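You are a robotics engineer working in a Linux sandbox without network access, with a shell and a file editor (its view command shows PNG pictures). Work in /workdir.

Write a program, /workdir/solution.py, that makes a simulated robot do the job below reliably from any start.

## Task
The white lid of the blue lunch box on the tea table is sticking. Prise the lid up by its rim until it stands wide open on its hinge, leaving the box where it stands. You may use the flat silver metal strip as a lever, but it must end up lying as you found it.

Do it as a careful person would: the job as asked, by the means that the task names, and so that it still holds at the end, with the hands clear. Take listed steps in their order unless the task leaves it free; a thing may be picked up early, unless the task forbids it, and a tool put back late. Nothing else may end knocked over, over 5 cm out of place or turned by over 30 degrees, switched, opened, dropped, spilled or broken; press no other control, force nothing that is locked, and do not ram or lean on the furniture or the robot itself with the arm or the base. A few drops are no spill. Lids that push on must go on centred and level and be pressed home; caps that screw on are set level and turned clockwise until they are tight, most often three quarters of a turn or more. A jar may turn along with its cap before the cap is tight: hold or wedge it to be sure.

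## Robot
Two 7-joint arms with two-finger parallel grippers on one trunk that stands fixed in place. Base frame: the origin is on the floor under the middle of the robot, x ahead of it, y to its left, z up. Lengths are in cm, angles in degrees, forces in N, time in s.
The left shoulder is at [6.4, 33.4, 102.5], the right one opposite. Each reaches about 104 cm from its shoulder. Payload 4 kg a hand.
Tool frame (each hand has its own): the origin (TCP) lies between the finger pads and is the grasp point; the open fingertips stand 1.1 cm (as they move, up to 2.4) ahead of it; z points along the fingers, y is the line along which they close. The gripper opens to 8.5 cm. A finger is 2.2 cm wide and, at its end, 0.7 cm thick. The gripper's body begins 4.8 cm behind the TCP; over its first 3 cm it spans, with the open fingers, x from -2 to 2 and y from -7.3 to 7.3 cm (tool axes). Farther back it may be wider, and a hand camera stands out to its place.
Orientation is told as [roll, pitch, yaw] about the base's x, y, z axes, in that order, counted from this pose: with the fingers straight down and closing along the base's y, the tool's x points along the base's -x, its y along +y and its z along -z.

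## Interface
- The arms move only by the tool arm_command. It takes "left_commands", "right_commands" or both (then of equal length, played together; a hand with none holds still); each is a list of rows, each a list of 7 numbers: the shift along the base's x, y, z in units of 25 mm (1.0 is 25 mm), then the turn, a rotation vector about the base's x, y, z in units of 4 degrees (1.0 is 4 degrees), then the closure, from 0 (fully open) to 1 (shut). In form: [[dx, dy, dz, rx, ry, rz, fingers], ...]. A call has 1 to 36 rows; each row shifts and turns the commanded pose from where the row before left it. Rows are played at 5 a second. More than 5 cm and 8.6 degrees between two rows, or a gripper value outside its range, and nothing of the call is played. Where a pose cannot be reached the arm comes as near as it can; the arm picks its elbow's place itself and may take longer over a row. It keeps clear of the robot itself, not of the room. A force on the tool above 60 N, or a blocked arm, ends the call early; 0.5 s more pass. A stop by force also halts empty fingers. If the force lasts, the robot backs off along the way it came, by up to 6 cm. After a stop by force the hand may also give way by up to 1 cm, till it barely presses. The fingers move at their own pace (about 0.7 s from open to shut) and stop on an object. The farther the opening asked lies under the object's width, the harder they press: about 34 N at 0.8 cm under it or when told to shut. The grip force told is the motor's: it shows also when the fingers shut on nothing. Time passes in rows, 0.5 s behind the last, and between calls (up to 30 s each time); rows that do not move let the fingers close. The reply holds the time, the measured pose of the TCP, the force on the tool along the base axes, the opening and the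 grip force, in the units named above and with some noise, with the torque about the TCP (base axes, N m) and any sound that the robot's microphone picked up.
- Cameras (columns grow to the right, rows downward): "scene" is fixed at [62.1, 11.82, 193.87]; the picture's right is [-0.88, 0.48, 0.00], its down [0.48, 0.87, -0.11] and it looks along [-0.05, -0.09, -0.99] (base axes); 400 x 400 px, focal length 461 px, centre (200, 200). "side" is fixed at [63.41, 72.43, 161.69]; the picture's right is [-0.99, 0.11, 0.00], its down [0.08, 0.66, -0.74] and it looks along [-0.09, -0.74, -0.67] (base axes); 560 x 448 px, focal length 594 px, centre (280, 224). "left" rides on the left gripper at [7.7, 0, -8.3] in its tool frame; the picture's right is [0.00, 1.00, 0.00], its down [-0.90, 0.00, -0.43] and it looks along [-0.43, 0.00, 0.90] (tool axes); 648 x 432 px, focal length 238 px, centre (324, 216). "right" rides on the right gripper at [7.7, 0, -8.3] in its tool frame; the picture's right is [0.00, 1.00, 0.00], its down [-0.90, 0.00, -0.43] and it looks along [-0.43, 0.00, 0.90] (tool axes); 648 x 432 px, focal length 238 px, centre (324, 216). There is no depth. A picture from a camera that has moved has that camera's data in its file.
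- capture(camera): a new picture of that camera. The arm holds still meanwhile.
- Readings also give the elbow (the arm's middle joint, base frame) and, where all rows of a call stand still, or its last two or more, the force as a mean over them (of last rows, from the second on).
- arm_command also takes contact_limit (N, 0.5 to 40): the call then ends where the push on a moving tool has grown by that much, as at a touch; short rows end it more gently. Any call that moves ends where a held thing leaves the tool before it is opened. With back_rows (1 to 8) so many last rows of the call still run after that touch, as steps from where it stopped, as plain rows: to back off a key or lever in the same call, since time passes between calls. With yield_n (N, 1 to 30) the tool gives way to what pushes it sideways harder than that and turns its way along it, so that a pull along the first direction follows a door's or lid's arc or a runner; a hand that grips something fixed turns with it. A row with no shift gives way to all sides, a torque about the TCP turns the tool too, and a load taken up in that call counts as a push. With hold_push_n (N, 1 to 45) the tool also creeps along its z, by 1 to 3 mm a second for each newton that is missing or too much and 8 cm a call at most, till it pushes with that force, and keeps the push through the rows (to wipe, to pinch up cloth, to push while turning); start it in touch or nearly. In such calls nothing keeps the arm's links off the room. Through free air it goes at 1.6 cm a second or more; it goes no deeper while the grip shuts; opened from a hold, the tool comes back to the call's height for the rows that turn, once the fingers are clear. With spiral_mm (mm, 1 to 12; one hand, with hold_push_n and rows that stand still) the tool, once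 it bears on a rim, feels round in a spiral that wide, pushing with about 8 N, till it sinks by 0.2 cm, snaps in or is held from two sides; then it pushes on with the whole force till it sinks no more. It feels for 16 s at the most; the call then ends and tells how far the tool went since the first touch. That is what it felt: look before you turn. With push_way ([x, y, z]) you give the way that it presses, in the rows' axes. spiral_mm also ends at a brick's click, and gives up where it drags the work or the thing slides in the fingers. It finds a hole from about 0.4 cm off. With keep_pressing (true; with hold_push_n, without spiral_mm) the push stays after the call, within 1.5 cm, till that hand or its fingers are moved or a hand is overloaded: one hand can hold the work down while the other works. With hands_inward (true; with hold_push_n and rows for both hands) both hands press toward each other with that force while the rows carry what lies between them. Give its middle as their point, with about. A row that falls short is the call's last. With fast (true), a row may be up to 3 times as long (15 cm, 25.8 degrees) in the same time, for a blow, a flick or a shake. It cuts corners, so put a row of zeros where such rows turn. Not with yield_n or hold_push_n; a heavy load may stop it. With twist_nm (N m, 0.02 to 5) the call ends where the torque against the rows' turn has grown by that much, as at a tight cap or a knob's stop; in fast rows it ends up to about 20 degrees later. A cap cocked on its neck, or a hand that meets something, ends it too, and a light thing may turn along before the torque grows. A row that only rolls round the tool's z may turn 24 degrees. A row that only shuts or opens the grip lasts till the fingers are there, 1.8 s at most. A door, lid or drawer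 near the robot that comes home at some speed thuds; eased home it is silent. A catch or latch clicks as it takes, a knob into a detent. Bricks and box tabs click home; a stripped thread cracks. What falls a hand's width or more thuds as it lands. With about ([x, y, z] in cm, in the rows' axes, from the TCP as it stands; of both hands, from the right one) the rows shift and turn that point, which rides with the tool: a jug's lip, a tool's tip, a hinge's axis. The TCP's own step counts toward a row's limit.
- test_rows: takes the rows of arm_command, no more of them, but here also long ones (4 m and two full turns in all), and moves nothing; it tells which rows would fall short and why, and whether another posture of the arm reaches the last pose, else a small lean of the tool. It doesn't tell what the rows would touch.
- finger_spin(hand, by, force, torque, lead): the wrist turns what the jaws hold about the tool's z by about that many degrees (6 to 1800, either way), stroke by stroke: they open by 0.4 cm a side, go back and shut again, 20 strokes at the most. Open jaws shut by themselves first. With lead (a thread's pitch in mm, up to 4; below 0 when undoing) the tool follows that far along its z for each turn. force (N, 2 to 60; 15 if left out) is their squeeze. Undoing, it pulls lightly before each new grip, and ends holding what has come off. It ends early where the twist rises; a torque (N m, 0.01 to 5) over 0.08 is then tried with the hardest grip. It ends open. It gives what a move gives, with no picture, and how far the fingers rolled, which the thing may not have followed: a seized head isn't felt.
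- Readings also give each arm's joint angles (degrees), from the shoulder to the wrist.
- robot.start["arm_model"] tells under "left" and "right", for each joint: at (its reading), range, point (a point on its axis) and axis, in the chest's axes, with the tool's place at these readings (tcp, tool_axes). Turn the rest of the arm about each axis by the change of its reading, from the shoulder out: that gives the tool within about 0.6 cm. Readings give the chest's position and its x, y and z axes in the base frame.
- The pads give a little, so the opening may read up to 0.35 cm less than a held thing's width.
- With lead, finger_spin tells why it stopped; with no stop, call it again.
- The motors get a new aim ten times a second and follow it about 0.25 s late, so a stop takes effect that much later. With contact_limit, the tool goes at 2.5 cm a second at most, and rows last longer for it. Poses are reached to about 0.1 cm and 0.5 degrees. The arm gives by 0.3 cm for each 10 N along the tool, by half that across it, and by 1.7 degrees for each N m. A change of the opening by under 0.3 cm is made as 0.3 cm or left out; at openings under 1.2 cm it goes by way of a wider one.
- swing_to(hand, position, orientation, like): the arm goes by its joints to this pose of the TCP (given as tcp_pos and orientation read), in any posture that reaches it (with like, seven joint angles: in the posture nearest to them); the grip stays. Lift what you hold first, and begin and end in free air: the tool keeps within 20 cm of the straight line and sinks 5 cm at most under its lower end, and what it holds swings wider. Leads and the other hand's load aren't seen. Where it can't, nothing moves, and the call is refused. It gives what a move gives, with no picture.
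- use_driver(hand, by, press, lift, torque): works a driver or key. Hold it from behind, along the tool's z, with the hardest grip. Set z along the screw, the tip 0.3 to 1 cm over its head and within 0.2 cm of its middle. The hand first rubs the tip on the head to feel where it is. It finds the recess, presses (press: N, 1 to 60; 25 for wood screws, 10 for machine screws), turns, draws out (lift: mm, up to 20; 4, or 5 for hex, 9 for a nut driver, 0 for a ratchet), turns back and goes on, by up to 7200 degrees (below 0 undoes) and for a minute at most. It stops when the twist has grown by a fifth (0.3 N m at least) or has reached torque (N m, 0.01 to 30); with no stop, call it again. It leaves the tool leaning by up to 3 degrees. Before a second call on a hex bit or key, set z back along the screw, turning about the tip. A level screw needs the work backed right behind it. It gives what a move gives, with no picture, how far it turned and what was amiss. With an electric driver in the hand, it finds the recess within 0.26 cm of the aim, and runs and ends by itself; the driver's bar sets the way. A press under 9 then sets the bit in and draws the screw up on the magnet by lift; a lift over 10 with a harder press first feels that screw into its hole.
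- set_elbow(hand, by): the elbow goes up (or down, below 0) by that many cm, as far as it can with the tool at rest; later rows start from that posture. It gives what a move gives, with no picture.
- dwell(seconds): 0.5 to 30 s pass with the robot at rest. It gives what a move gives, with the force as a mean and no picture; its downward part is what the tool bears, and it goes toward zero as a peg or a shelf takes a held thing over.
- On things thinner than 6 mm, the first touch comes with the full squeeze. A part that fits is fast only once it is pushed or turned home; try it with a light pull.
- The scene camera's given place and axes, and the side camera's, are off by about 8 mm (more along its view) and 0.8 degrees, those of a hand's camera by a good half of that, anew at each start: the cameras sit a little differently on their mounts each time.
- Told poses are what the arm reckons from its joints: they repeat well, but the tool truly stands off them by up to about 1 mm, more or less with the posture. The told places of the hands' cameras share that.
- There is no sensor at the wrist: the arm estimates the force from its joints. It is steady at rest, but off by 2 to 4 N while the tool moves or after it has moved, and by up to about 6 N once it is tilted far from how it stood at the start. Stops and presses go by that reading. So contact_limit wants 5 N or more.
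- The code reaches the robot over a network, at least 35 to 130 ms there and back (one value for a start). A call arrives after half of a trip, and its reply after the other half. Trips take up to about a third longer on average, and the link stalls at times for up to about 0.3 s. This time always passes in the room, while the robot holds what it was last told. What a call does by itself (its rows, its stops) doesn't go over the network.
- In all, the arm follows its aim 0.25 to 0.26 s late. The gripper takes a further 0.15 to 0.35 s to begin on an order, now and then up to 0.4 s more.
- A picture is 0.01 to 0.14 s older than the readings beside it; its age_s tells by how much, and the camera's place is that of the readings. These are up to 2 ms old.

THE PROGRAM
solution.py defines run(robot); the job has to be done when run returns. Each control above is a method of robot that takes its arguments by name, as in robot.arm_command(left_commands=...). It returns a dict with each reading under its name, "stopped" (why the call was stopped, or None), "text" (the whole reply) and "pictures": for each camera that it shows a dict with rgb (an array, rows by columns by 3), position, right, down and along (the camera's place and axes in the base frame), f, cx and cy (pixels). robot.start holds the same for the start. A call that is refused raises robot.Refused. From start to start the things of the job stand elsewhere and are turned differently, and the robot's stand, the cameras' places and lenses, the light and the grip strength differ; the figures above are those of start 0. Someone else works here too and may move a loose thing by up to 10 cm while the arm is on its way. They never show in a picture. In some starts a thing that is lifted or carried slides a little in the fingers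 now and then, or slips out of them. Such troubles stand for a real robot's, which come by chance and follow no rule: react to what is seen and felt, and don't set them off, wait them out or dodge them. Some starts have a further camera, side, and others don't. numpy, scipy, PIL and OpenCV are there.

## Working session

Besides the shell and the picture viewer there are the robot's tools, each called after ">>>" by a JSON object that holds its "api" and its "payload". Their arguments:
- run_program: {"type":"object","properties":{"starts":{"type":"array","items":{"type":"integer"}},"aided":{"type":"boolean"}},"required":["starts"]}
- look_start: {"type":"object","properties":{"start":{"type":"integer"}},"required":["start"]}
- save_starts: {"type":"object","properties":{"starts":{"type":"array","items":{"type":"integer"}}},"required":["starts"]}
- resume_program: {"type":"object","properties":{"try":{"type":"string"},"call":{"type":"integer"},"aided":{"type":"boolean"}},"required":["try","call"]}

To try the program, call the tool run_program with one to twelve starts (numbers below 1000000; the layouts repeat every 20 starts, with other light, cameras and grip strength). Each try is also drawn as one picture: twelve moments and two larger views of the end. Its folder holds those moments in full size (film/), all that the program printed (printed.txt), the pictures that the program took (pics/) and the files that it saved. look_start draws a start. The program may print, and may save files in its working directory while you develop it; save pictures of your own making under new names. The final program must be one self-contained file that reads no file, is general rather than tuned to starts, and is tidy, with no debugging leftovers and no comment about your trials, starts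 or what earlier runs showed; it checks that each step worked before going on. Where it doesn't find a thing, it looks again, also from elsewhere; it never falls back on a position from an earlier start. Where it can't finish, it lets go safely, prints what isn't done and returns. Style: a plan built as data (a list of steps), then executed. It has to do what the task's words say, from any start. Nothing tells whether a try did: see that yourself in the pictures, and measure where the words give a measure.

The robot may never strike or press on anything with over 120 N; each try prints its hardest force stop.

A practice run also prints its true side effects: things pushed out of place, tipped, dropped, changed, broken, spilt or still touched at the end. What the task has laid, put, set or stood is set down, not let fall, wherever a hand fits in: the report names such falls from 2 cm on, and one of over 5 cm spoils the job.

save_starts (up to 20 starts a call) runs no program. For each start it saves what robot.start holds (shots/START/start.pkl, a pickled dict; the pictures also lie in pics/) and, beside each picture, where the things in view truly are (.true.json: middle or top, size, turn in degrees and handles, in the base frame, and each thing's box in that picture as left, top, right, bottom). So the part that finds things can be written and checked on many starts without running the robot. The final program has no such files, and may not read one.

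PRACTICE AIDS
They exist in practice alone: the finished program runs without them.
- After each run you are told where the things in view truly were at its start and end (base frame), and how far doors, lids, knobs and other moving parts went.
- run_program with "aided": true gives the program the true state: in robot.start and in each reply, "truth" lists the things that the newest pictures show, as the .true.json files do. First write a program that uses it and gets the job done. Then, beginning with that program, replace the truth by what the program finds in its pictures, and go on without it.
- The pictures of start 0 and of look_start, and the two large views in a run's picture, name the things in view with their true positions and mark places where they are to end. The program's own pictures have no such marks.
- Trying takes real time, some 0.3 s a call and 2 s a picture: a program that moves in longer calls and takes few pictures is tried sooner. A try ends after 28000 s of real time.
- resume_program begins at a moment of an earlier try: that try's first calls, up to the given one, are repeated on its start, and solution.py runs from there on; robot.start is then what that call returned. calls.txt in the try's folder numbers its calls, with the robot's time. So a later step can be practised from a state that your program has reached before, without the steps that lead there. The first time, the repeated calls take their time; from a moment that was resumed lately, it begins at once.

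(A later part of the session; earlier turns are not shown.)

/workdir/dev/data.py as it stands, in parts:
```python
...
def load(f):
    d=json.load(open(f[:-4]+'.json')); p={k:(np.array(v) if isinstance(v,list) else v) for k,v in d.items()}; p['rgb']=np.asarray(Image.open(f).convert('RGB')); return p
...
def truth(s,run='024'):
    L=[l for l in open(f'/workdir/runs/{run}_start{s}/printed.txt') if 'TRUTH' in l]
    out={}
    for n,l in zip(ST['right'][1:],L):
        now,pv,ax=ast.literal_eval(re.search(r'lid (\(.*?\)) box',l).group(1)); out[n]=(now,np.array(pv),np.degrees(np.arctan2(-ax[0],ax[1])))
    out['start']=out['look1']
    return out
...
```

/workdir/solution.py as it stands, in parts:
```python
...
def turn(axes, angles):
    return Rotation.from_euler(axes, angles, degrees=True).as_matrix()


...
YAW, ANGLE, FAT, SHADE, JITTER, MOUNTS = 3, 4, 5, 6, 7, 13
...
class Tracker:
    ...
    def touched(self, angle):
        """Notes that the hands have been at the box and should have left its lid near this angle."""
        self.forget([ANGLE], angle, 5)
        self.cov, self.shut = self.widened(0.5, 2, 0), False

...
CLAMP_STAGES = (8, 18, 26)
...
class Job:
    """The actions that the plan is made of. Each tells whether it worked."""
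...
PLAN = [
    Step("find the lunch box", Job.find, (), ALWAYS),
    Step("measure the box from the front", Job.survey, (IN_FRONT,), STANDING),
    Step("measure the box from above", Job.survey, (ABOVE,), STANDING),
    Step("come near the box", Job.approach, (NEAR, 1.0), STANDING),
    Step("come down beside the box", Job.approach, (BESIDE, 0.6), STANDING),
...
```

>>> {"api": "run_program", "payload": {"starts": [103,104,105,106,107,108,109,110,111]}}

```text
start 103: the program ran to its end; ended at 52 s after 34 calls; force stops 0; side effects: none; picture: runs/028_start103/film.png
truly, at the start (base frame, cm): lunch box lid middle [73.8, -4.0, 93.2], turned to -0.0 degrees (shut 0.0, open 120.0); short track offcut middle [75.1, 14.8, 88.6], turned -162.0 degrees
truly, at the end (base frame, cm): lunch box lid middle [83.9, -4.2, 98.4], turned to 120.0 degrees (shut 0.0, open 120.0); short track offcut middle [75.1, 14.8, 88.6], turned -162.0 degrees; kettle switch middle [66.1, 36.3, 91.8], turned to 0.0 degrees (shut 0.0, open 14.0); kettle lid middle [75.9, 41.5, 109.5], turned to -0.0 degrees (shut 0.0, open 82.0); kettle middle [75.8, 38.7, 99.4], turned -90.0 degrees; lunch box middle [73.9, -4.0, 90.4], turned -91.0 degrees; kettle base middle [75.8, 41.8, 89.1], turned -90.0 degrees; microwave door middle [67.6, -46.4, 102.1], turned to 0.0 degrees (shut 0.0, open 100.0)
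truly, parts that move: lunch box lid turns from 0 (shut) to 120 (open) degrees: -0 at the start, -0 to 120 on the way, 120 at the end; kettle switch turns from 0 (shut) to 14 (open) degrees: 0 at the start, 0 to 0 on the way, 0 at the end; kettle lid turns from 0 (shut) to 82 (open) degrees: -0 at the start, -0 to -0 on the way, -0 at the end; microwave door turns from 0 (shut) to 100 (open) degrees: 0 at the start, 0 to 0 on the way, 0 at the end; microwave turntable turns from 0 (shut) to 90 (open) degrees: 0 at the start, 0 to 0 on the way, 0 at the end
The lid stands at 122 degrees; the box moved 0.6 cm and turned 1 degrees.

start 104: the program ran to its end; ended at 51 s after 34 calls; force stops 0; side effects: none; picture: runs/028_start104/film.png
truly, at the start (base frame, cm): lunch box lid middle [73.8, 1.0, 93.2], turned to -0.0 degrees (shut 0.0, open 120.0); short track offcut middle [88.4, 26.5, 88.6], turned 4.0 degrees; kettle switch middle [66.1, 41.3, 91.8], turned to 0.0 degrees (shut 0.0, open 14.0); kettle lid middle [75.9, 46.5, 109.5], turned to -0.0 degrees (shut 0.0, open 82.0)
truly, at the end (base frame, cm): lunch box lid middle [84.2, 1.1, 98.4], turned to 120.0 degrees (shut 0.0, open 120.0); short track offcut middle [88.4, 26.5, 88.6], turned 4.0 degrees; kettle switch middle [66.1, 41.3, 91.8], turned to 0.0 degrees (shut 0.0, open 14.0); kettle lid middle [75.9, 46.5, 109.5], turned to -0.0 degrees (shut 0.0, open 82.0); kettle middle [75.8, 43.7, 99.4], turned -90.0 degrees; lunch box middle [74.3, 1.0, 90.4], turned -89.0 degrees; kettle base middle [75.8, 46.8, 89.1], turned -90.0 degrees; microwave door middle [67.6, -41.4, 102.1], turned to 0.0 degrees (shut 0.0, open 100.0)
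truly, parts that move: lunch box lid turns from 0 (shut) to 120 (open) degrees: -0 at the start, -0 to 120 on the way, 120 at the end; kettle switch turns from 0 (shut) to 14 (open) degrees: 0 at the start, 0 to 0 on the way, 0 at the end; kettle lid turns from 0 (shut) to 82 (open) degrees: -0 at the start, -0 to -0 on the way, -0 at the end; microwave door turns from 0 (shut) to 100 (open) degrees: 0 at the start, 0 to 0 on the way, 0 at the end; microwave turntable turns from 0 (shut) to 90 (open) degrees: 0 at the start, 0 to 0 on the way, 0 at the end
The lid stands at 122 degrees; the box moved 0.1 cm and turned 1 degrees.

start 105: the program ran to its end; ended at 51 s after 34 calls; force stops 0; side effects: none; picture: runs/028_start105/film.png
truly, at the start (base frame, cm): lunch box lid middle [78.8, -4.0, 93.2], turned to -0.0 degrees (shut 0.0, open 120.0); short track offcut middle [103.2, 21.8, 88.6], turned 94.0 degrees
truly, at the end (base frame, cm): lunch box lid middle [88.9, -4.1, 98.4], turned to 120.0 degrees (shut 0.0, open 120.0); short track offcut middle [103.2, 21.8, 88.6], turned 94.0 degrees; kettle switch middle [71.1, 36.3, 91.8], turned to 0.0 degrees (shut 0.0, open 14.0); kettle lid middle [80.9, 41.5, 109.5], turned to -0.0 degrees (shut 0.0, open 82.0); kettle middle [80.8, 38.7, 99.4], turned -90.0 degrees; lunch box middle [78.9, -4.0, 90.4], turned -91.0 degrees; kettle base middle [80.8, 41.8, 89.1], turned -90.0 degrees; microwave door middle [72.6, -46.4, 102.1], turned to 0.0 degrees (shut 0.0, open 100.0)
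truly, parts that move: lunch box lid turns from 0 (shut) to 120 (open) degrees: -0 at the start, -0 to 120 on the way, 120 at the end; microwave door turns from 0 (shut) to 100 (open) degrees: 0 at the start, 0 to 0 on the way, 0 at the end; kettle switch turns from 0 (shut) to 14 (open) degrees: 0 at the start, 0 to 0 on the way, 0 at the end; kettle lid turns from 0 (shut) to 82 (open) degrees: -0 at the start, -0 to -0 on the way, -0 at the end; microwave turntable turns from 0 (shut) to 90 (open) degrees: 0 at the start, 0 to 0 on the way, 0 at the end
The lid stands at 124 degrees; the box moved 0.2 cm and turned 0 degrees.

start 106: the program ran to its end; ended at 51 s after 34 calls; force stops 0; side effects: none; picture: runs/028_start106/film.png
truly, at the start (base frame, cm): lunch box lid middle [73.8, 1.0, 93.2], turned to -0.0 degrees (shut 0.0, open 120.0); short track offcut middle [62.4, 24.7, 88.6], turned 145.0 degrees; microwave door middle [67.6, -41.4, 102.1], turned to 0.0 degrees (shut 0.0, open 100.0)
truly, at the end (base frame, cm): lunch box lid middle [84.0, 0.5, 98.4], turned to 120.0 degrees (shut 0.0, open 120.0); short track offcut middle [62.4, 24.7, 88.6], turned 145.0 degrees; kettle switch middle [66.1, 41.3, 91.8], turned to 0.0 degrees (shut 0.0, open 14.0); kettle lid middle [75.9, 46.5, 109.5], turned to -0.0 degrees (shut 0.0, open 82.0); kettle middle [75.8, 43.7, 99.4], turned -90.0 degrees; lunch box middle [74.0, 0.7, 90.4], turned -91.0 degrees; kettle base middle [75.8, 46.8, 89.1], turned -90.0 degrees; microwave door middle [67.6, -41.4, 102.1], turned to 0.0 degrees (shut 0.0, open 100.0)
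truly, parts that move: lunch box lid turns from 0 (shut) to 120 (open) degrees: -0 at the start, -0 to 120 on the way, 120 at the end; microwave door turns from 0 (shut) to 100 (open) degrees: 0 at the start, 0 to 0 on the way, 0 at the end; kettle switch turns from 0 (shut) to 14 (open) degrees: 0 at the start, 0 to 0 on the way, 0 at the end; kettle lid turns from 0 (shut) to 82 (open) degrees: -0 at the start, -0 to -0 on the way, -0 at the end; microwave turntable turns from 0 (shut) to 90 (open) degrees: 0 at the start, 0 to 0 on the way, 0 at the end
The lid stands at 123 degrees; the box moved 0.2 cm and turned 1 degrees.

start 107: the program ran to its end; ended at 53 s after 34 calls; force stops 0; side effects: none; picture: runs/028_start107/film.png
truly, at the start (base frame, cm): lunch box lid middle [68.8, -4.0, 93.2], turned to -0.0 degrees (shut 0.0, open 120.0); short track offcut middle [51.2, -3.6, 88.6], turned 113.0 degrees
truly, at the end (base frame, cm): lunch box lid middle [79.2, -3.6, 98.4], turned to 120.0 degrees (shut 0.0, open 120.0); short track offcut middle [51.2, -3.6, 88.6], turned 113.0 degrees; kettle switch middle [61.1, 36.3, 91.8], turned to 0.0 degrees (shut 0.0, open 14.0); kettle lid middle [70.9, 41.5, 109.5], turned to -0.0 degrees (shut 0.0, open 82.0); kettle middle [70.8, 38.7, 99.4], turned -90.0 degrees; lunch box middle [69.3, -3.8, 90.4], turned -89.0 degrees; kettle base middle [70.8, 41.8, 89.1], turned -90.0 degrees; microwave door middle [62.6, -46.4, 102.1], turned to 0.0 degrees (shut 0.0, open 100.0)
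truly, parts that move: lunch box lid turns from 0 (shut) to 120 (open) degrees: -0 at the start, -0 to 120 on the way, 120 at the end; kettle switch turns from 0 (shut) to 14 (open) degrees: 0 at the start, 0 to 0 on the way, 0 at the end; kettle lid turns from 0 (shut) to 82 (open) degrees: -0 at the start, -0 to -0 on the way, -0 at the end; microwave door turns from 0 (shut) to 100 (open) degrees: 0 at the start, 0 to 0 on the way, 0 at the end; microwave turntable turns from 0 (shut) to 90 (open) degrees: 0 at the start, 0 to 0 on the way, 0 at the end
The lid stands at 123 degrees; the box moved 0.3 cm and turned 1 degrees.

start 108: the program ran to its end; ended at 52 s after 34 calls; force stops 0; side effects: none; picture: runs/028_start108/film.png
truly, at the start (base frame, cm): lunch box lid middle [68.8, 6.0, 93.2], turned to -0.0 degrees (shut 0.0, open 120.0); short track offcut middle [87.2, 9.5, 88.6], turned -86.0 degrees; microwave door middle [62.6, -36.4, 102.1], turned to 0.0 degrees (shut 0.0, open 100.0)
truly, at the end (base frame, cm): lunch box lid middle [78.6, 6.0, 98.4], turned to 120.0 degrees (shut 0.0, open 120.0); short track offcut middle [87.2, 9.5, 88.6], turned -86.0 degrees; kettle switch middle [61.1, 46.3, 91.8], turned to 0.0 degrees (shut 0.0, open 14.0); kettle lid middle [70.9, 51.5, 109.5], turned to -0.0 degrees (shut 0.0, open 82.0); lunch box middle [68.6, 5.9, 90.4], turned -90.0 degrees; kettle middle [70.8, 48.7, 99.4], turned -90.0 degrees; kettle base middle [70.8, 51.8, 89.1], turned -90.0 degrees; microwave door middle [62.6, -36.4, 102.1], turned to 0.0 degrees (shut 0.0, open 100.0)
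truly, parts that move: lunch box lid turns from 0 (shut) to 120 (open) degrees: -0 at the start, -0 to 120 on the way, 120 at the end; microwave door turns from 0 (shut) to 100 (open) degrees: 0 at the start, 0 to 0 on the way, 0 at the end; kettle switch turns from 0 (shut) to 14 (open) degrees: 0 at the start, 0 to 0 on the way, 0 at the end; kettle lid turns from 0 (shut) to 82 (open) degrees: -0 at the start, -0 to -0 on the way, -0 at the end
The lid stands at 119 degrees; the box moved 0.2 cm and turned 0 degrees.

start 109: the program ran to its end; ended at 52 s after 34 calls; force stops 0; side effects: none; picture: runs/028_start109/film.png
truly, at the start (base frame, cm): lunch box lid middle [73.8, 1.0, 93.2], turned to -0.0 degrees (shut 0.0, open 120.0); short track offcut middle [75.8, 27.9, 88.6], turned -1.0 degrees
truly, at the end (base frame, cm): lunch box lid middle [84.0, 1.1, 98.4], turned to 120.0 degrees (shut 0.0, open 120.0); short track offcut middle [75.8, 27.9, 88.6], turned -1.0 degrees; kettle switch middle [66.1, 41.3, 91.8], turned to 0.0 degrees (shut 0.0, open 14.0); kettle lid middle [75.9, 46.5, 109.5], turned to -0.0 degrees (shut 0.0, open 82.0); lunch box middle [74.1, 1.0, 90.4], turned -89.0 degrees; kettle middle [75.8, 43.7, 99.4], turned -90.0 degrees; kettle base middle [75.8, 46.8, 89.1], turned -90.0 degrees; microwave door middle [67.6, -41.4, 102.1], turned to 0.0 degrees (shut 0.0, open 100.0)
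truly, parts that move: lunch box lid turns from 0 (shut) to 120 (open) degrees: -0 at the start, -0 to 120 on the way, 120 at the end; kettle switch turns from 0 (shut) to 14 (open) degrees: 0 at the start, 0 to 0 on the way, 0 at the end; kettle lid turns from 0 (shut) to 82 (open) degrees: -0 at the start, -0 to -0 on the way, -0 at the end; microwave door turns from 0 (shut) to 100 (open) degrees: 0 at the start, 0 to 0 on the way, 0 at the end; microwave turntable turns from 0 (shut) to 90 (open) degrees: 0 at the start, 0 to 0 on the way, 0 at the end
The lid stands at 121 degrees; the box moved 0.1 cm and turned 1 degrees.

start 110: the program ran to its end; ended at 52 s after 34 calls; force stops 0; side effects: none; picture: runs/028_start110/film.png
truly, at the start (base frame, cm): lunch box lid middle [73.8, 1.0, 93.2], turned to -0.0 degrees (shut 0.0, open 120.0); short track offcut middle [74.6, 25.6, 88.6], turned 129.0 degrees; microwave door middle [67.6, -41.4, 102.1], turned to 0.0 degrees (shut 0.0, open 100.0)
truly, at the end (base frame, cm): lunch box lid middle [84.2, 1.0, 98.4], turned to 120.0 degrees (shut 0.0, open 120.0); short track offcut middle [74.6, 25.6, 88.6], turned 129.0 degrees; kettle switch middle [66.1, 41.3, 91.8], turned to 0.0 degrees (shut 0.0, open 14.0); kettle lid middle [75.9, 46.5, 109.5], turned to -0.0 degrees (shut 0.0, open 82.0); kettle middle [75.8, 43.7, 99.4], turned -90.0 degrees; lunch box middle [74.2, 1.0, 90.4], turned -90.0 degrees; kettle base middle [75.8, 46.8, 89.1], turned -90.0 degrees; microwave door middle [67.6, -41.4, 102.1], turned to 0.0 degrees (shut 0.0, open 100.0)
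truly, parts that move: lunch box lid turns from 0 (shut) to 120 (open) degrees: -0 at the start, -0 to 120 on the way, 120 at the end; microwave door turns from 0 (shut) to 100 (open) degrees: 0 at the start, 0 to 0 on the way, 0 at the end; kettle switch turns from 0 (shut) to 14 (open) degrees: 0 at the start, 0 to 0 on the way, 0 at the end; kettle lid turns from 0 (shut) to 82 (open) degrees: -0 at the start, -0 to -0 on the way, -0 at the end; microwave turntable turns from 0 (shut) to 90 (open) degrees: 0 at the start, 0 to 0 on the way, 0 at the end
The lid stands at 121 degrees; the box moved 0.2 cm and turned 0 degrees.

start 111: the program ran to its end; ended at 52 s after 34 calls; force stops 0; side effects: none; picture: runs/028_start111/film.png
truly, at the start (base frame, cm): lunch box lid middle [73.8, -4.0, 93.2], turned to -0.0 degrees (shut 0.0, open 120.0); short track offcut middle [64.0, 17.7, 88.6], turned -150.0 degrees
truly, at the end (base frame, cm): lunch box lid middle [84.1, -4.1, 98.4], turned to 120.0 degrees (shut 0.0, open 120.0); short track offcut middle [64.0, 17.7, 88.6], turned -150.0 degrees; kettle switch middle [66.1, 36.3, 91.8], turned to 0.0 degrees (shut 0.0, open 14.0); kettle lid middle [75.9, 41.5, 109.5], turned to -0.0 degrees (shut 0.0, open 82.0); kettle middle [75.8, 38.7, 99.4], turned -90.0 degrees; lunch box middle [74.1, -4.1, 90.4], turned -90.0 degrees; kettle base middle [75.8, 41.8, 89.1], turned -90.0 degrees; microwave door middle [67.6, -46.4, 102.1], turned to 0.0 degrees (shut 0.0, open 100.0)
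truly, parts that move: lunch box lid turns from 0 (shut) to 120 (open) degrees: -0 at the start, -0 to 120 on the way, 120 at the end; microwave door turns from 0 (shut) to 100 (open) degrees: 0 at the start, 0 to 0 on the way, 0 at the end; kettle switch turns from 0 (shut) to 14 (open) degrees: 0 at the start, 0 to 0 on the way, 0 at the end; kettle lid turns from 0 (shut) to 82 (open) degrees: -0 at the start, -0 to -0 on the way, -0 at the end; microwave turntable turns from 0 (shut) to 90 (open) degrees: 0 at the start, 0 to 0 on the way, 0 at the end
The lid stands at 119 degrees; the box moved 0.5 cm and turned 0 degrees.
```

>>> {"api": "run_program", "payload": {"starts": [112,113,114,115,116,117,118,119]}}

```text
start 112: the program ran to its end; ended at 54 s after 34 calls; force stops 0; side effects: none; picture: runs/029_start112/film.png
truly, at the start (base frame, cm): lunch box lid middle [73.8, 1.0, 93.2], turned to -0.0 degrees (shut 0.0, open 120.0); short track offcut middle [99.0, 32.4, 88.6], turned -55.0 degrees
truly, at the end (base frame, cm): lunch box lid middle [84.1, 1.2, 98.4], turned to 120.0 degrees (shut 0.0, open 120.0); short track offcut middle [99.0, 32.4, 88.6], turned -55.0 degrees; kettle switch middle [66.1, 41.3, 91.8], turned to 0.0 degrees (shut 0.0, open 14.0); kettle lid middle [75.9, 46.5, 109.5], turned to -0.0 degrees (shut 0.0, open 82.0); lunch box middle [74.2, 0.9, 90.4], turned -88.0 degrees; kettle middle [75.8, 43.7, 99.4], turned -90.0 degrees; kettle base middle [75.8, 46.8, 89.1], turned -90.0 degrees; microwave door middle [67.6, -41.4, 102.1], turned to 0.0 degrees (shut 0.0, open 100.0)
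truly, parts that move: lunch box lid turns from 0 (shut) to 120 (open) degrees: -0 at the start, -0 to 120 on the way, 120 at the end; kettle switch turns from 0 (shut) to 14 (open) degrees: 0 at the start, 0 to 0 on the way, 0 at the end; microwave door turns from 0 (shut) to 100 (open) degrees: 0 at the start, 0 to 0 on the way, 0 at the end; kettle lid turns from 0 (shut) to 82 (open) degrees: -0 at the start, -0 to -0 on the way, -0 at the end; microwave turntable turns from 0 (shut) to 90 (open) degrees: 0 at the start, 0 to 0 on the way, 0 at the end
The lid stands at 120 degrees; the box moved 0.6 cm and turned 2 degrees.

start 113: the program ran to its end; ended at 52 s after 34 calls; force stops 0; side effects: none; picture: runs/029_start113/film.png
truly, at the start (base frame, cm): lunch box lid middle [73.8, 1.0, 93.2], turned to -0.0 degrees (shut 0.0, open 120.0); short track offcut middle [61.1, 31.0, 88.6], turned 169.0 degrees
truly, at the end (base frame, cm): lunch box lid middle [83.9, 0.5, 98.4], turned to 120.0 degrees (shut 0.0, open 120.0); short track offcut middle [61.1, 31.0, 88.6], turned 169.0 degrees; kettle switch middle [66.1, 41.3, 91.8], turned to 0.0 degrees (shut 0.0, open 14.0); kettle lid middle [75.9, 46.5, 109.5], turned to -0.0 degrees (shut 0.0, open 82.0); kettle middle [75.8, 43.7, 99.4], turned -90.0 degrees; lunch box middle [74.0, 0.8, 90.4], turned -92.0 degrees; kettle base middle [75.8, 46.8, 89.1], turned -90.0 degrees; microwave door middle [67.6, -41.4, 102.1], turned to 0.0 degrees (shut 0.0, open 100.0)
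truly, parts that move: lunch box lid turns from 0 (shut) to 120 (open) degrees: -0 at the start, -0 to 120 on the way, 120 at the end; kettle switch turns from 0 (shut) to 14 (open) degrees: 0 at the start, 0 to 0 on the way, 0 at the end; kettle lid turns from 0 (shut) to 82 (open) degrees: -0 at the start, -0 to -0 on the way, -0 at the end; microwave door turns from 0 (shut) to 100 (open) degrees: 0 at the start, 0 to 0 on the way, 0 at the end; microwave turntable turns from 0 (shut) to 90 (open) degrees: 0 at the start, 0 to 0 on the way, 0 at the end
The lid stands at 122 degrees; the box moved 0.1 cm and turned 2 degrees.

start 114: the program ran to its end; ended at 53 s after 34 calls; force stops 0; side effects: none; picture: runs/029_start114/film.png
truly, at the start (base frame, cm): lunch box lid middle [68.8, 6.0, 93.2], turned to -0.0 degrees (shut 0.0, open 120.0); short track offcut middle [95.1, 10.0, 88.6], turned 26.0 degrees; microwave door middle [62.6, -36.4, 102.1], turned to 0.0 degrees (shut 0.0, open 100.0)
truly, at the end (base frame, cm): lunch box lid middle [79.4, 6.3, 98.4], turned to 120.0 degrees (shut 0.0, open 120.0); short track offcut middle [95.1, 10.0, 88.6], turned 26.0 degrees; kettle switch middle [61.1, 46.3, 91.8], turned to 0.0 degrees (shut 0.0, open 14.0); kettle lid middle [70.9, 51.5, 109.5], turned to -0.0 degrees (shut 0.0, open 82.0); kettle middle [70.8, 48.7, 99.4], turned -90.0 degrees; lunch box middle [69.4, 6.3, 90.4], turned -90.0 degrees; kettle base middle [70.8, 51.8, 89.1], turned -90.0 degrees; microwave door middle [62.6, -36.4, 102.1], turned to 0.0 degrees (shut 0.0, open 100.0)
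truly, parts that move: lunch box lid turns from 0 (shut) to 120 (open) degrees: -0 at the start, -0 to 120 on the way, 120 at the end; microwave door turns from 0 (shut) to 100 (open) degrees: 0 at the start, 0 to 0 on the way, 0 at the end; kettle switch turns from 0 (shut) to 14 (open) degrees: 0 at the start, 0 to 0 on the way, 0 at the end; kettle lid turns from 0 (shut) to 82 (open) degrees: -0 at the start, -0 to -0 on the way, -0 at the end; microwave turntable turns from 0 (shut) to 90 (open) degrees: 0 at the start, 0 to 0 on the way, 0 at the end
The lid stands at 122 degrees; the box moved 0.4 cm and turned 0 degrees.

start 115: the program ran to its end; ended at 53 s after 34 calls; force stops 0; side effects: none; picture: runs/029_start115/film.png
truly, at the start (base frame, cm): lunch box lid middle [68.8, 1.0, 93.2], turned to -0.0 degrees (shut 0.0, open 120.0); short track offcut middle [92.4, 31.5, 88.6], turned 8.0 degrees; microwave door middle [62.6, -41.4, 102.1], turned to 0.0 degrees (shut 0.0, open 100.0)
truly, at the end (base frame, cm): lunch box lid middle [78.8, 1.1, 98.4], turned to 120.0 degrees (shut 0.0, open 120.0); short track offcut middle [92.4, 31.5, 88.6], turned 8.0 degrees; kettle switch middle [61.1, 41.3, 91.8], turned to 0.0 degrees (shut 0.0, open 14.0); kettle lid middle [70.9, 46.5, 109.5], turned to -0.0 degrees (shut 0.0, open 82.0); lunch box middle [68.8, 1.0, 90.4], turned -89.0 degrees; kettle middle [70.8, 43.7, 99.4], turned -90.0 degrees; kettle base middle [70.8, 46.8, 89.1], turned -90.0 degrees; microwave door middle [62.6, -41.4, 102.1], turned to 0.0 degrees (shut 0.0, open 100.0)
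truly, parts that move: lunch box lid turns from 0 (shut) to 120 (open) degrees: -0 at the start, -0 to 120 on the way, 120 at the end; microwave door turns from 0 (shut) to 100 (open) degrees: 0 at the start, 0 to 0 on the way, 0 at the end; kettle switch turns from 0 (shut) to 14 (open) degrees: 0 at the start, 0 to 0 on the way, 0 at the end; kettle lid turns from 0 (shut) to 82 (open) degrees: -0 at the start, -0 to -0 on the way, -0 at the end; microwave turntable turns from 0 (shut) to 90 (open) degrees: 0 at the start, 0 to 0 on the way, 0 at the end
The lid stands at 124 degrees; the box moved 0.3 cm and turned 1 degrees.

start 116: the program ran to its end; ended at 52 s after 34 calls; force stops 0; side effects: none; picture: runs/029_start116/film.png
truly, at the start (base frame, cm): lunch box lid middle [73.8, 1.0, 93.2], turned to -0.0 degrees (shut 0.0, open 120.0); short track offcut middle [94.2, 31.9, 88.6], turned 127.0 degrees
truly, at the end (base frame, cm): lunch box lid middle [83.9, 0.9, 98.4], turned to 120.0 degrees (shut 0.0, open 120.0); short track offcut middle [94.2, 31.9, 88.6], turned 127.0 degrees; kettle switch middle [66.1, 41.3, 91.8], turned to 0.0 degrees (shut 0.0, open 14.0); kettle lid middle [75.9, 46.5, 109.5], turned to -0.0 degrees (shut 0.0, open 82.0); kettle middle [75.8, 43.7, 99.4], turned -90.0 degrees; lunch box middle [74.0, 1.1, 90.4], turned -91.0 degrees; kettle base middle [75.8, 46.8, 89.1], turned -90.0 degrees; microwave door middle [67.6, -41.4, 102.1], turned to 0.0 degrees (shut 0.0, open 100.0)
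truly, parts that move: lunch box lid turns from 0 (shut) to 120 (open) degrees: -0 at the start, -0 to 120 on the way, 120 at the end; kettle switch turns from 0 (shut) to 14 (open) degrees: 0 at the start, 0 to 0 on the way, 0 at the end; microwave door turns from 0 (shut) to 100 (open) degrees: 0 at the start, 0 to 0 on the way, 0 at the end; kettle lid turns from 0 (shut) to 82 (open) degrees: -0 at the start, -0 to -0 on the way, -0 at the end; microwave turntable turns from 0 (shut) to 90 (open) degrees: 0 at the start, 0 to 0 on the way, 0 at the end
The lid stands at 124 degrees; the box moved 0.3 cm and turned 1 degrees.

start 117: the program ran to its end; ended at 54 s after 34 calls; force stops 0; side effects: none; picture: runs/029_start117/film.png
truly, at the start (base frame, cm): lunch box lid middle [73.8, -4.0, 93.2], turned to -0.0 degrees (shut 0.0, open 120.0); short track offcut middle [57.9, 20.3, 88.6], turned -99.0 degrees
truly, at the end (base frame, cm): lunch box lid middle [84.4, -4.0, 98.4], turned to 120.0 degrees (shut 0.0, open 120.0); short track offcut middle [57.9, 20.3, 88.6], turned -99.0 degrees; kettle switch middle [66.1, 36.3, 91.8], turned to 0.0 degrees (shut 0.0, open 14.0); kettle lid middle [75.9, 41.5, 109.5], turned to -0.0 degrees (shut 0.0, open 82.0); kettle middle [75.8, 38.7, 99.4], turned -90.0 degrees; lunch box middle [74.4, -4.0, 90.4], turned -90.0 degrees; kettle base middle [75.8, 41.8, 89.1], turned -90.0 degrees; microwave door middle [67.6, -46.4, 102.1], turned to 0.0 degrees (shut 0.0, open 100.0)
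truly, parts that move: lunch box lid turns from 0 (shut) to 120 (open) degrees: -0 at the start, -0 to 120 on the way, 120 at the end; kettle switch turns from 0 (shut) to 14 (open) degrees: 0 at the start, 0 to 0 on the way, 0 at the end; microwave door turns from 0 (shut) to 100 (open) degrees: 0 at the start, 0 to 0 on the way, 0 at the end; kettle lid turns from 0 (shut) to 82 (open) degrees: -0 at the start, -0 to -0 on the way, -0 at the end; microwave turntable turns from 0 (shut) to 90 (open) degrees: 0 at the start, 0 to 0 on the way, 0 at the end
The lid stands at 119 degrees; the box moved 0.8 cm and turned 1 degrees.

start 118: the program ran to its end; ended at 51 s after 34 calls; force stops 0; side effects: none; picture: runs/029_start118/film.png
truly, at the start (base frame, cm): lunch box lid middle [73.8, 1.0, 93.2], turned to -0.0 degrees (shut 0.0, open 120.0); short track offcut middle [64.8, 16.3, 88.6], turned -170.0 degrees
truly, at the end (base frame, cm): lunch box lid middle [84.5, 0.9, 98.4], turned to 120.0 degrees (shut 0.0, open 120.0); short track offcut middle [64.8, 16.3, 88.6], turned -170.0 degrees; kettle switch middle [66.1, 41.3, 91.8], turned to 0.0 degrees (shut 0.0, open 14.0); kettle lid middle [75.9, 46.5, 109.5], turned to -0.0 degrees (shut 0.0, open 82.0); lunch box middle [74.5, 0.8, 90.4], turned -89.0 degrees; kettle middle [75.8, 43.7, 99.4], turned -90.0 degrees; kettle base middle [75.8, 46.8, 89.1], turned -90.0 degrees; microwave door middle [67.6, -41.4, 102.1], turned to 0.0 degrees (shut 0.0, open 100.0)
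truly, parts that move: lunch box lid turns from 0 (shut) to 120 (open) degrees: -0 at the start, -0 to 120 on the way, 120 at the end; kettle switch turns from 0 (shut) to 14 (open) degrees: 0 at the start, 0 to 0 on the way, 0 at the end; microwave door turns from 0 (shut) to 100 (open) degrees: 0 at the start, 0 to 0 on the way, 0 at the end; kettle lid turns from 0 (shut) to 82 (open) degrees: -0 at the start, -0 to -0 on the way, -0 at the end; microwave turntable turns from 0 (shut) to 90 (open) degrees: 0 at the start, 0 to 0 on the way, 0 at the end
The lid stands at 125 degrees; the box moved 0.4 cm and turned 1 degrees.

start 119: the program ran to its end; ended at 54 s after 34 calls; force stops 0; side effects: none; picture: runs/029_start119/film.png
truly, at the start (base frame, cm): lunch box lid middle [73.8, -4.0, 93.2], turned to -0.0 degrees (shut 0.0, open 120.0); short track offcut middle [62.5, 20.2, 88.6], turned -18.0 degrees
truly, at the end (base frame, cm): lunch box lid middle [84.0, -3.8, 98.4], turned to 120.0 degrees (shut 0.0, open 120.0); short track offcut middle [62.5, 20.2, 88.6], turned -18.0 degrees; kettle switch middle [66.1, 36.3, 91.8], turned to 0.0 degrees (shut 0.0, open 14.0); kettle lid middle [75.9, 41.5, 109.5], turned to -0.0 degrees (shut 0.0, open 82.0); lunch box middle [74.0, -4.1, 90.4], turned -88.0 degrees; kettle middle [75.8, 38.7, 99.4], turned -90.0 degrees; kettle base middle [75.8, 41.8, 89.1], turned -90.0 degrees; microwave door middle [67.6, -46.4, 102.1], turned to 0.0 degrees (shut 0.0, open 100.0)
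truly, parts that move: lunch box lid turns from 0 (shut) to 120 (open) degrees: -0 at the start, -0 to 120 on the way, 120 at the end; kettle switch turns from 0 (shut) to 14 (open) degrees: 0 at the start, 0 to 0 on the way, 0 at the end; microwave door turns from 0 (shut) to 100 (open) degrees: 0 at the start, 0 to 0 on the way, 0 at the end; kettle lid turns from 0 (shut) to 82 (open) degrees: -0 at the start, -0 to -0 on the way, -0 at the end; microwave turntable turns from 0 (shut) to 90 (open) degrees: 0 at the start, 0 to 0 on the way, 0 at the end
The lid stands at 124 degrees; the box moved 0.2 cm and turned 2 degrees.
```

```bash
cd /workdir; cp solution.py dev/cur.py; python3 -c "
import json;print(json.dumps(json.load(open('shots/3/pics/000_scene.true.json')))[:900])" 2>/dev/null || (ls shots/3 shots/3/pics); grep -n "truth" dev/lib.py dev/arms.py dev/e19.py | head
```

```text
{"time_s": 0.0, "things": [{"name": "lunch box lid", "centre": [73.8, -4.0, 93.2], "handles": [[66.8, -4.0, 93.2]], "moves": "turns", "axis": [0.0, 1.0, 0.0], "pivot": [80.4, -4.0, 92.8], "now": -0.0, "shut_open": [0.0, 120.0], "box": [99, 220, 199, 308]}, {"name": "short track offcut", "centre": [75.1, 14.8, 88.6], "size": [20.0, 4.8, 1.2], "yaw": -162.0, "tilt": 0, "foot_top_z": [88.0, 89.2], "box": [201, 265, 237, 360]}]}
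dev/lib.py:8:        s.robot=robot; s.r=robot.start; s.truth={}; s.upd(s.r)
dev/lib.py:10:        for t in r.get('truth',[]) or []: s.truth[t['name']]=t
dev/lib.py:31:        l=s.truth.get('lunch box lid'); b=s.truth.get('lunch box')
dev/arms.py:6:        s.robot=robot; s.r=robot.start; s.model=robot.start.get('arm_model'); s.grip={'left':0,'right':0}; s.sync(); s.truth={}; s.upd(s.r)
dev/arms.py:8:        for t in r.get('truth',[]) or []: s.truth[t['name']]=t
dev/arms.py:28:        l=s.truth.get('lunch box lid'); b=s.truth.get('lunch box')
dev/e19.py:4:        lid=a.truth['lunch box lid']; pv=np.array(lid['pivot']); yaw=np.degrees(np.arctan2(-lid['axis'][0],lid['axis'][1]))
dev/e19.py:25:    if a.truth['lunch box lid']['now']<1: return
```

```bash
cd /workdir; cat > dev/harness.py <<'EOF'


# ======================= TEST HARNESS (never part of the final program)
YAWS={84:0,62:1,104:2,-162:3,4:4,94:5,145:6,113:7,-86:8,-1:9,129:10,-150:11,-55:12,169:13,26:14,8:15,127:16,-99:17,-170:18,-18:19}
_run=run; _attempt=attempt
class Spy:
    def __init__(s,robot):
        s.r=robot; s.start=robot.start; s.Refused=robot.Refused; s.truth={}; s.upd(robot.start); s.stop=None; s.blank=set()
    def upd(s,r):
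        for t in r.get('truth',[]) or []: s.truth[t['name']]=t
        return r
    def arm_command(s,**k):
        r=s.upd(s.r.arm_command(**k))
        if r['stopped']: print('   stop:',str(r['stopped'])[:110], r['left_ft_force'], r['right_ft_force'])
        return r
    def capture(s,**k):
        r=s.upd(s.r.capture(**k))
        if k['camera'] in s.blank: r['pictures'][k['camera']]['rgb']=np.zeros_like(r['pictures'][k['camera']]['rgb'])
        return r
    def __getattr__(s,n): return getattr(s.r,n)
def corrupt(dx,dy,dyaw):
    def f(job):
        job.tracker.state[:2]+=dx,dy; job.tracker.state[YAW]+=dyaw; print('   >> belief shifted',dx,dy,dyaw)
    return f
def setg(**k):
    def f(job): globals().update(k); print('   >> set',list(k))
    return f
HOOKS={}   # (step aim prefix, nth time) -> hook before it
COUNT={}
def attempt(job,action,*arguments):
    name=next((s.aim for s in PLAN if s.action is action and len(s.arguments)==len(arguments) and all(a is b for a,b in zip(s.arguments,arguments))),action.__name__)
    COUNT[name]=COUNT.get(name,0)+1
    for (pre,n),h in HOOKS.items():
        if name.startswith(pre) and n==COUNT[name]: h(job)
    ok=_attempt(job,action,*arguments)
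    lid=job.robot.truth.get('lunch box lid'); t=job.tracker
    if lid and (not ok or VERBOSE or name=='let_go'):
        yaw=np.degrees(np.arctan2(-lid['axis'][0],lid['axis'][1])); o=np.array(lid['pivot'])-turn('z',yaw)@[12.6,0,4.8]
        print(f"   {name[:22]:22s} {str(ok):5s} err {np.round(t.state[:3]-o,1)} yaw {t.state[YAW]:.1f}/{yaw:.1f} lid {t.angle:.1f}/{lid['now']} doubt {t.doubt:.2f} t={job.arms.reading['t']}")
    return ok
VERBOSE=False
def run(robot):
    spy=Spy(robot)
    layout=YAWS[int(round(spy.truth['short track offcut']['yaw']))]
    setup(spy,layout)
    _run(spy)
EOF
cat > dev/f1.py <<'EOF'
def weak_lift(job):
    old=Job.carry
    def once(s,first,last,overlap):
        Job.carry=old
        return old(s,first,last,-0.8)
    Job.carry=once; print('   >> finger misses tab')
def short_swing(to):
    def f(job):
        old=Job.carry
        def once(s,first,last,overlap):
            Job.carry=old
            r=old(s,first,to,overlap); s.tracker.touched(last); return r
        Job.carry=once; print('   >> swing only to',to)
    return f
def setup(spy,layout):
    H=HOOKS
    if layout==0: H['come near',1]=corrupt(-7,6,12)
    if layout==1: H['come down',1]=corrupt(4,-6,-8)
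    if layout==2: H['set the fingers',1]=corrupt(1.5,1,3)
    if layout==3: H['prise',1]=setg(CLAMP_STAGES=(3,5)); H['prise',2]=setg(CLAMP_STAGES=(8,18,26))
    if layout==4: H['lift',1]=weak_lift
    if layout==5: H['swing',1]=short_swing(98)
EOF
cat dev/cur.py dev/harness.py dev/f1.py > solution.py
```

```text
(no output)
```

>>> {"api": "run_program", "payload": {"starts": [200,201,202,203,204,205], "aided": true}}

```text
start 200: the program ran to its end; ended at 75 s after 50 calls; force stops 0; side effects: none; picture: runs/030_start200/film.png
truly, at the start (base frame, cm): lunch box lid middle [68.8, 6.0, 93.2], turned to -0.0 degrees (shut 0.0, open 120.0); short track offcut middle [84.9, 15.3, 88.6], turned 84.0 degrees; microwave door middle [62.6, -36.4, 102.1], turned to 0.0 degrees (shut 0.0, open 100.0); kettle switch middle [61.1, 46.3, 91.8], turned to 0.0 degrees (shut 0.0, open 14.0); kettle lid middle [70.9, 51.5, 109.5], turned to -0.0 degrees (shut 0.0, open 82.0); lunch box middle [69.0, 6.0, 90.4], turned -90.0 degrees
truly, at the end (base frame, cm): lunch box lid middle [79.0, 5.6, 98.4], turned to 120.0 degrees (shut 0.0, open 120.0); short track offcut middle [84.9, 15.3, 88.6], turned 84.0 degrees; kettle switch middle [61.1, 46.3, 91.8], turned to 0.0 degrees (shut 0.0, open 14.0); kettle lid middle [70.9, 51.5, 109.5], turned to -0.0 degrees (shut 0.0, open 82.0); kettle middle [70.8, 48.7, 99.4], turned -90.0 degrees; lunch box middle [69.0, 5.7, 90.4], turned -91.0 degrees; kettle base middle [70.8, 51.8, 89.1], turned -90.0 degrees; microwave door middle [62.6, -36.4, 102.1], turned to 0.0 degrees (shut 0.0, open 100.0)
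truly, parts that move: lunch box lid turns from 0 (shut) to 120 (open) degrees: -0 at the start, -0 to 120 on the way, 120 at the end; microwave door turns from 0 (shut) to 100 (open) degrees: 0 at the start, 0 to 0 on the way, 0 at the end; kettle switch turns from 0 (shut) to 14 (open) degrees: 0 at the start, 0 to 0 on the way, 0 at the end; kettle lid turns from 0 (shut) to 82 (open) degrees: -0 at the start, -0 to -0 on the way, -0 at the end; microwave turntable turns from 0 (shut) to 90 (open) degrees: 0 at the start, 0 to 0 on the way, 0 at the end
   >> belief shifted -7 6 12
   come near the box      False err [ 0.1  0.1 -0. ] yaw 0.2/-0.0 lid 0.0/-0.0 doubt 0.11 t=16.3
Could not come near the box; letting go.
   let_go                 None  err [0.1 0.1 0. ] yaw 0.1/-0.0 lid 0.0/-0.0 doubt 0.07 t=21.2
The lid stands at 124 degrees; the box moved 0.3 cm and turned 1 degrees.

start 201: the program ran to its end; ended at 78 s after 51 calls; force stops 0; side effects: none; picture: runs/030_start201/film.png
truly, at the start (base frame, cm): lunch box lid middle [78.8, 1.0, 93.2], turned to -0.0 degrees (shut 0.0, open 120.0); short track offcut middle [68.8, 22.9, 88.6], turned 62.0 degrees
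truly, at the end (base frame, cm): lunch box lid middle [90.2, -1.3, 98.4], turned to 120.0 degrees (shut 0.0, open 120.0); short track offcut middle [68.8, 22.9, 88.6], turned 62.0 degrees; kettle switch middle [71.1, 41.3, 91.8], turned to 0.0 degrees (shut 0.0, open 14.0); kettle lid middle [80.9, 46.5, 109.5], turned to -0.0 degrees (shut 0.0, open 82.0); kettle middle [80.8, 43.7, 99.4], turned -90.0 degrees; lunch box middle [80.2, -1.0, 90.4], turned -92.0 degrees; kettle base middle [80.8, 46.8, 89.1], turned -90.0 degrees; microwave door middle [72.6, -41.4, 102.1], turned to 0.0 degrees (shut 0.0, open 100.0)
truly, parts that move: lunch box lid turns from 0 (shut) to 120 (open) degrees: -0 at the start, -0 to 120 on the way, 120 at the end; kettle switch turns from 0 (shut) to 14 (open) degrees: 0 at the start, 0 to 0 on the way, 0 at the end; microwave door turns from 0 (shut) to 100 (open) degrees: 0 at the start, 0 to 0 on the way, 0 at the end; kettle lid turns from 0 (shut) to 82 (open) degrees: -0 at the start, -0 to -0 on the way, -0 at the end; microwave turntable turns from 0 (shut) to 90 (open) degrees: 0 at the start, 0 to 0 on the way, 0 at the end
   >> belief shifted 4 -6 -8
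   stop: stopped in row 11 (left hand): the force on the tool changed by as much as was asked; the commanded pose now l [2.6, -0.9, -0.1] [-0.1, -3.7, 1.2]
   come down beside the b False err [ 2.6 -3.8  0.1] yaw -8.0/-2.9 lid -0.0/-0.0 doubt 0.07 t=17.3
Could not come down beside the box; letting go.
   let_go                 None  err [-0.2 -0.   0.1] yaw -2.8/-2.9 lid -0.0/-0.0 doubt 0.07 t=22.1
The lid stands at 125 degrees; the box moved 0.5 cm and turned 1 degrees.

start 202: the program ran to its end; ended at 115 s after 85 calls; force stops 0; side effects: none; picture: runs/030_start202/film.png
truly, at the start (base frame, cm): lunch box lid middle [73.8, 1.0, 93.2], turned to -0.0 degrees (shut 0.0, open 120.0); short track offcut middle [94.7, 32.0, 88.6], turned 104.0 degrees; microwave door middle [67.6, -41.4, 102.1], turned to 0.0 degrees (shut 0.0, open 100.0)
truly, at the end (base frame, cm): lunch box lid middle [85.5, 1.7, 98.4], turned to 120.0 degrees (shut 0.0, open 120.0); short track offcut middle [94.7, 32.0, 88.6], turned 104.0 degrees; kettle switch middle [66.1, 41.3, 91.8], turned to 0.0 degrees (shut 0.0, open 14.0); kettle lid middle [75.9, 46.5, 109.5], turned to -0.0 degrees (shut 0.0, open 82.0); kettle middle [75.8, 43.7, 99.4], turned -90.0 degrees; lunch box middle [75.6, 2.0, 90.4], turned -91.0 degrees; kettle base middle [75.8, 46.8, 89.1], turned -90.0 degrees; microwave door middle [67.6, -41.4, 102.1], turned to 0.0 degrees (shut 0.0, open 100.0)
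truly, parts that move: lunch box lid turns from 0 (shut) to 120 (open) degrees: -0 at the start, -0 to 120 on the way, 120 at the end; microwave door turns from 0 (shut) to 100 (open) degrees: 0 at the start, 0 to 0 on the way, 0 at the end; kettle switch turns from 0 (shut) to 14 (open) degrees: 0 at the start, 0 to 0 on the way, 0 at the end; kettle lid turns from 0 (shut) to 82 (open) degrees: -0 at the start, -0 to -0 on the way, -0 at the end; microwave turntable turns from 0 (shut) to 90 (open) degrees: 0 at the start, 0 to 0 on the way, 0 at the end; store window handle turns from 0 (shut) to 90 (open) degrees: 0 at the start, 0 to 0 on the way, 0 at the end
   >> belief shifted 1.5 1 3
   set the fingers on the False err [-0.2 -0.2  0.3] yaw -0.4/-0.6 lid -0.0/-0.0 doubt 0.09 t=19.4
Could not set the fingers on the walls and under the tab; letting go.
   let_go                 None  err [-0.2 -0.2  0.3] yaw -0.6/-0.6 lid -0.0/-0.0 doubt 0.06 t=24.3
   stop: stopped in row 5 (right hand): the arm was blocked (hand on something outside); the commanded pose is now the  [-1.4, 2.0, -0.9] [0.8, -2.3, -1.1]
   prise the lid free     False err [-0.1 -0.1  0.3] yaw -1.3/-1.1 lid -0.1/-0.0 doubt 0.07 t=54.2
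Could not prise the lid free; letting go.
   let_go                 None  err [-0.1 -0.1  0.3] yaw -1.3/-1.1 lid -0.1/-0.0 doubt 0.05 t=59.4
   stop: stopped in row 34 (left hand): the arm was blocked (hand on something outside); the commanded pose is now the  [-2.0, 2.3, -0.7] [-0.5, -2.8, -1.0]
The lid stands at 121 degrees; the box moved 0.3 cm and turned 1 degrees.

start 203: the program ran to its end; ended at 96 s after 64 calls; force stops 0; side effects: none; picture: runs/030_start203/film.png
truly, at the start (base frame, cm): lunch box lid middle [73.8, -4.0, 93.2], turned to -0.0 degrees (shut 0.0, open 120.0); short track offcut middle [75.1, 14.8, 88.6], turned -162.0 degrees
truly, at the end (base frame, cm): lunch box lid middle [84.1, -3.2, 98.4], turned to 120.0 degrees (shut 0.0, open 120.0); short track offcut middle [75.1, 14.8, 88.6], turned -162.0 degrees; kettle switch middle [66.1, 36.3, 91.8], turned to 0.0 degrees (shut 0.0, open 14.0); lunch box middle [74.2, -4.0, 90.4], turned -85.0 degrees; kettle lid middle [75.9, 41.5, 109.5], turned to -0.0 degrees (shut 0.0, open 82.0); kettle middle [75.8, 38.7, 99.4], turned -90.0 degrees; microwave door middle [67.6, -46.4, 102.1], turned to 0.0 degrees (shut 0.0, open 100.0); kettle base middle [75.8, 41.8, 89.1], turned -90.0 degrees
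truly, parts that move: lunch box lid turns from 0 (shut) to 120 (open) degrees: -0 at the start, -0 to 120 on the way, 120 at the end; kettle switch turns from 0 (shut) to 14 (open) degrees: 0 at the start, 0 to 0 on the way, 0 at the end; microwave door turns from 0 (shut) to 100 (open) degrees: 0 at the start, 0 to 0 on the way, 0 at the end; kettle lid turns from 0 (shut) to 82 (open) degrees: -0 at the start, -0 to -0 on the way, -0 at the end; microwave turntable turns from 0 (shut) to 90 (open) degrees: 0 at the start, 0 to 0 on the way, 0 at the end
   >> set ['CLAMP_STAGES']
   prise the lid free     False err [ 0.1 -0.1  0.1] yaw 2.8/2.9 lid -0.2/-0.0 doubt 0.07 t=31.2
Could not prise the lid free; letting go.
   let_go                 None  err [ 0.1 -0.1  0.1] yaw 2.8/2.9 lid -0.2/-0.0 doubt 0.06 t=36.5
   >> set ['CLAMP_STAGES']
The lid stands at 124 degrees; the box moved 0.5 cm and turned 5 degrees.

start 204: the program ran to its end; ended at 80 s after 57 calls; force stops 0; side effects: none; picture: runs/030_start204/film.png
truly, at the start (base frame, cm): lunch box lid middle [73.8, 1.0, 93.2], turned to -0.0 degrees (shut 0.0, open 120.0); short track offcut middle [88.4, 26.5, 88.6], turned 4.0 degrees
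truly, at the end (base frame, cm): lunch box lid middle [83.9, 0.8, 98.4], turned to 120.0 degrees (shut 0.0, open 120.0); short track offcut middle [88.4, 26.5, 88.6], turned 4.0 degrees; kettle switch middle [66.1, 41.3, 91.8], turned to 0.0 degrees (shut 0.0, open 14.0); kettle lid middle [75.9, 46.5, 109.5], turned to -0.0 degrees (shut 0.0, open 82.0); kettle middle [75.8, 43.7, 99.4], turned -90.0 degrees; lunch box middle [73.9, 0.9, 90.4], turned -91.0 degrees; kettle base middle [75.8, 46.8, 89.1], turned -90.0 degrees; microwave door middle [67.6, -41.4, 102.1], turned to 0.0 degrees (shut 0.0, open 100.0)
truly, parts that move: lunch box lid turns from 0 (shut) to 120 (open) degrees: -0 at the start, -0 to 120 on the way, 120 at the end; kettle switch turns from 0 (shut) to 14 (open) degrees: 0 at the start, 0 to 0 on the way, 0 at the end; kettle lid turns from 0 (shut) to 82 (open) degrees: -0 at the start, -0 to -0 on the way, -0 at the end; microwave door turns from 0 (shut) to 100 (open) degrees: 0 at the start, 0 to 0 on the way, 0 at the end; microwave turntable turns from 0 (shut) to 90 (open) degrees: 0 at the start, 0 to 0 on the way, 0 at the end
   >> finger misses tab
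   lift the lid           False err [-0.2 -0.1  0.2] yaw -1.0/-1.1 lid 2.6/2.6 doubt 0.07 t=39.3
Could not lift the lid; letting go.
   let_go                 None  err [-0.2 -0.1  0.2] yaw -1.0/-1.1 lid 2.7/2.6 doubt 0.07 t=44.1
The lid stands at 125 degrees; the box moved 0.2 cm and turned 1 degrees.

start 205: the program ran to its end; ended at 65 s after 43 calls; force stops 0; side effects: none; picture: runs/030_start205/film.png
truly, at the start (base frame, cm): lunch box lid middle [78.8, -4.0, 93.2], turned to -0.0 degrees (shut 0.0, open 120.0); short track offcut middle [103.2, 21.8, 88.6], turned 94.0 degrees
truly, at the end (base frame, cm): lunch box lid middle [88.9, -3.7, 98.4], turned to 120.0 degrees (shut 0.0, open 120.0); short track offcut middle [103.2, 21.8, 88.6], turned 94.0 degrees; kettle switch middle [71.1, 36.3, 91.8], turned to 0.0 degrees (shut 0.0, open 14.0); kettle lid middle [80.9, 41.5, 109.5], turned to -0.0 degrees (shut 0.0, open 82.0); lunch box middle [79.0, -3.8, 90.4], turned -89.0 degrees; kettle middle [80.8, 38.7, 99.4], turned -90.0 degrees; kettle base middle [80.8, 41.8, 89.1], turned -90.0 degrees; microwave door middle [72.6, -46.4, 102.1], turned to 0.0 degrees (shut 0.0, open 100.0)
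truly, parts that move: lunch box lid turns from 0 (shut) to 120 (open) degrees: -0 at the start, -0 to 120 on the way, 120 at the end; kettle switch turns from 0 (shut) to 14 (open) degrees: 0 at the start, 0 to 0 on the way, 0 at the end; microwave door turns from 0 (shut) to 100 (open) degrees: 0 at the start, 0 to 0 on the way, 0 at the end; kettle lid turns from 0 (shut) to 82 (open) degrees: -0 at the start, -0 to -0 on the way, -0 at the end; microwave turntable turns from 0 (shut) to 90 (open) degrees: 0 at the start, 0 to 0 on the way, 0 at the end; store window handle turns from 0 (shut) to 90 (open) degrees: 0 at the start, 0 to 0 on the way, 0 at the end
   >> swing only to 98
   see the lid stand wide False err [ 0.  -0.1  0.1] yaw 0.8/0.6 lid 96.4/96.6 doubt 0.14 t=48.1
Could not see the lid stand wide open; letting go.
   let_go                 None  err [ 0.1 -0.1  0.1] yaw 0.9/0.6 lid 96.4/96.6 doubt 0.11 t=52.2
The lid stands at 120 degrees; the box moved 0.3 cm and turned 1 degrees.
```

```bash
cd /workdir; ls dev runs | tail -70; cmp dev/cur.py dev/v1.py && echo same; grep -c HARNESS solution.py; cat runs/030_start202/calls.txt | grep -v capture | tr '\n' ';'
```

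```text
runs:
002_start0
003_start0
004_start0
005_start0
006_start0
007_start0
008_start0
009_start0
010_start0
011_start0
012_start0
013_start0
014_start0
015_start0
016_start0
016_start12
016_start14
016_start15
016_start2
016_start20
016_start28
016_start34
016_start4
016_start8
017_start12
018_start12
019_start12
020_start12
021_start12
022_start8
023_start8
024_start0
024_start1
024_start11
024_start15
024_start18
024_start19
024_start3
024_start5
024_start6
024_start7
025_start18
026_start18
027_start100
027_start101
027_start102
028_start103
028_start104
028_start105
028_start106
028_start107
028_start108
028_start109
028_start110
028_start111
029_start112
029_start113
029_start114
029_start115
029_start116
029_start117
029_start118
029_start119
030_start200
030_start201
030_start202
030_start203
030_start204
030_start205
same
1
1 3.0 s arm_command;5 8.4 s arm_command;9 12.8 s arm_command;12 15.5 s arm_command;15 19.4 s arm_command;18 20.8 s arm_command;19 24.3 s arm_command;23 29.3 s arm_command;27 35.2 s arm_command;31 39.6 s arm_command;34 42.4 s arm_command;37 45.6 s arm_command;40 47.4 s arm_command;41 49.1 s arm_command;42 51.1 s arm_command;43 52.3 s arm_command;44 54.2 s arm_command;47 55.9 s arm_command;48 59.4 s arm_command;52 65.0 s arm_command;56 71.1 s arm_command;60 75.5 s arm_command;63 78.6 s arm_command;66 82.1 s arm_command;69 84.1 s arm_command;70 85.8 s arm_command;71 87.4 s arm_command;72 95.2 s arm_command;73 96.4 s arm_command;74 98.3 s arm_command;77 100.9 s arm_command;78 103.6 s arm_command;81 109.8 s arm_command;82 112.5 s arm_command;85 115.0 s arm_command;
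```

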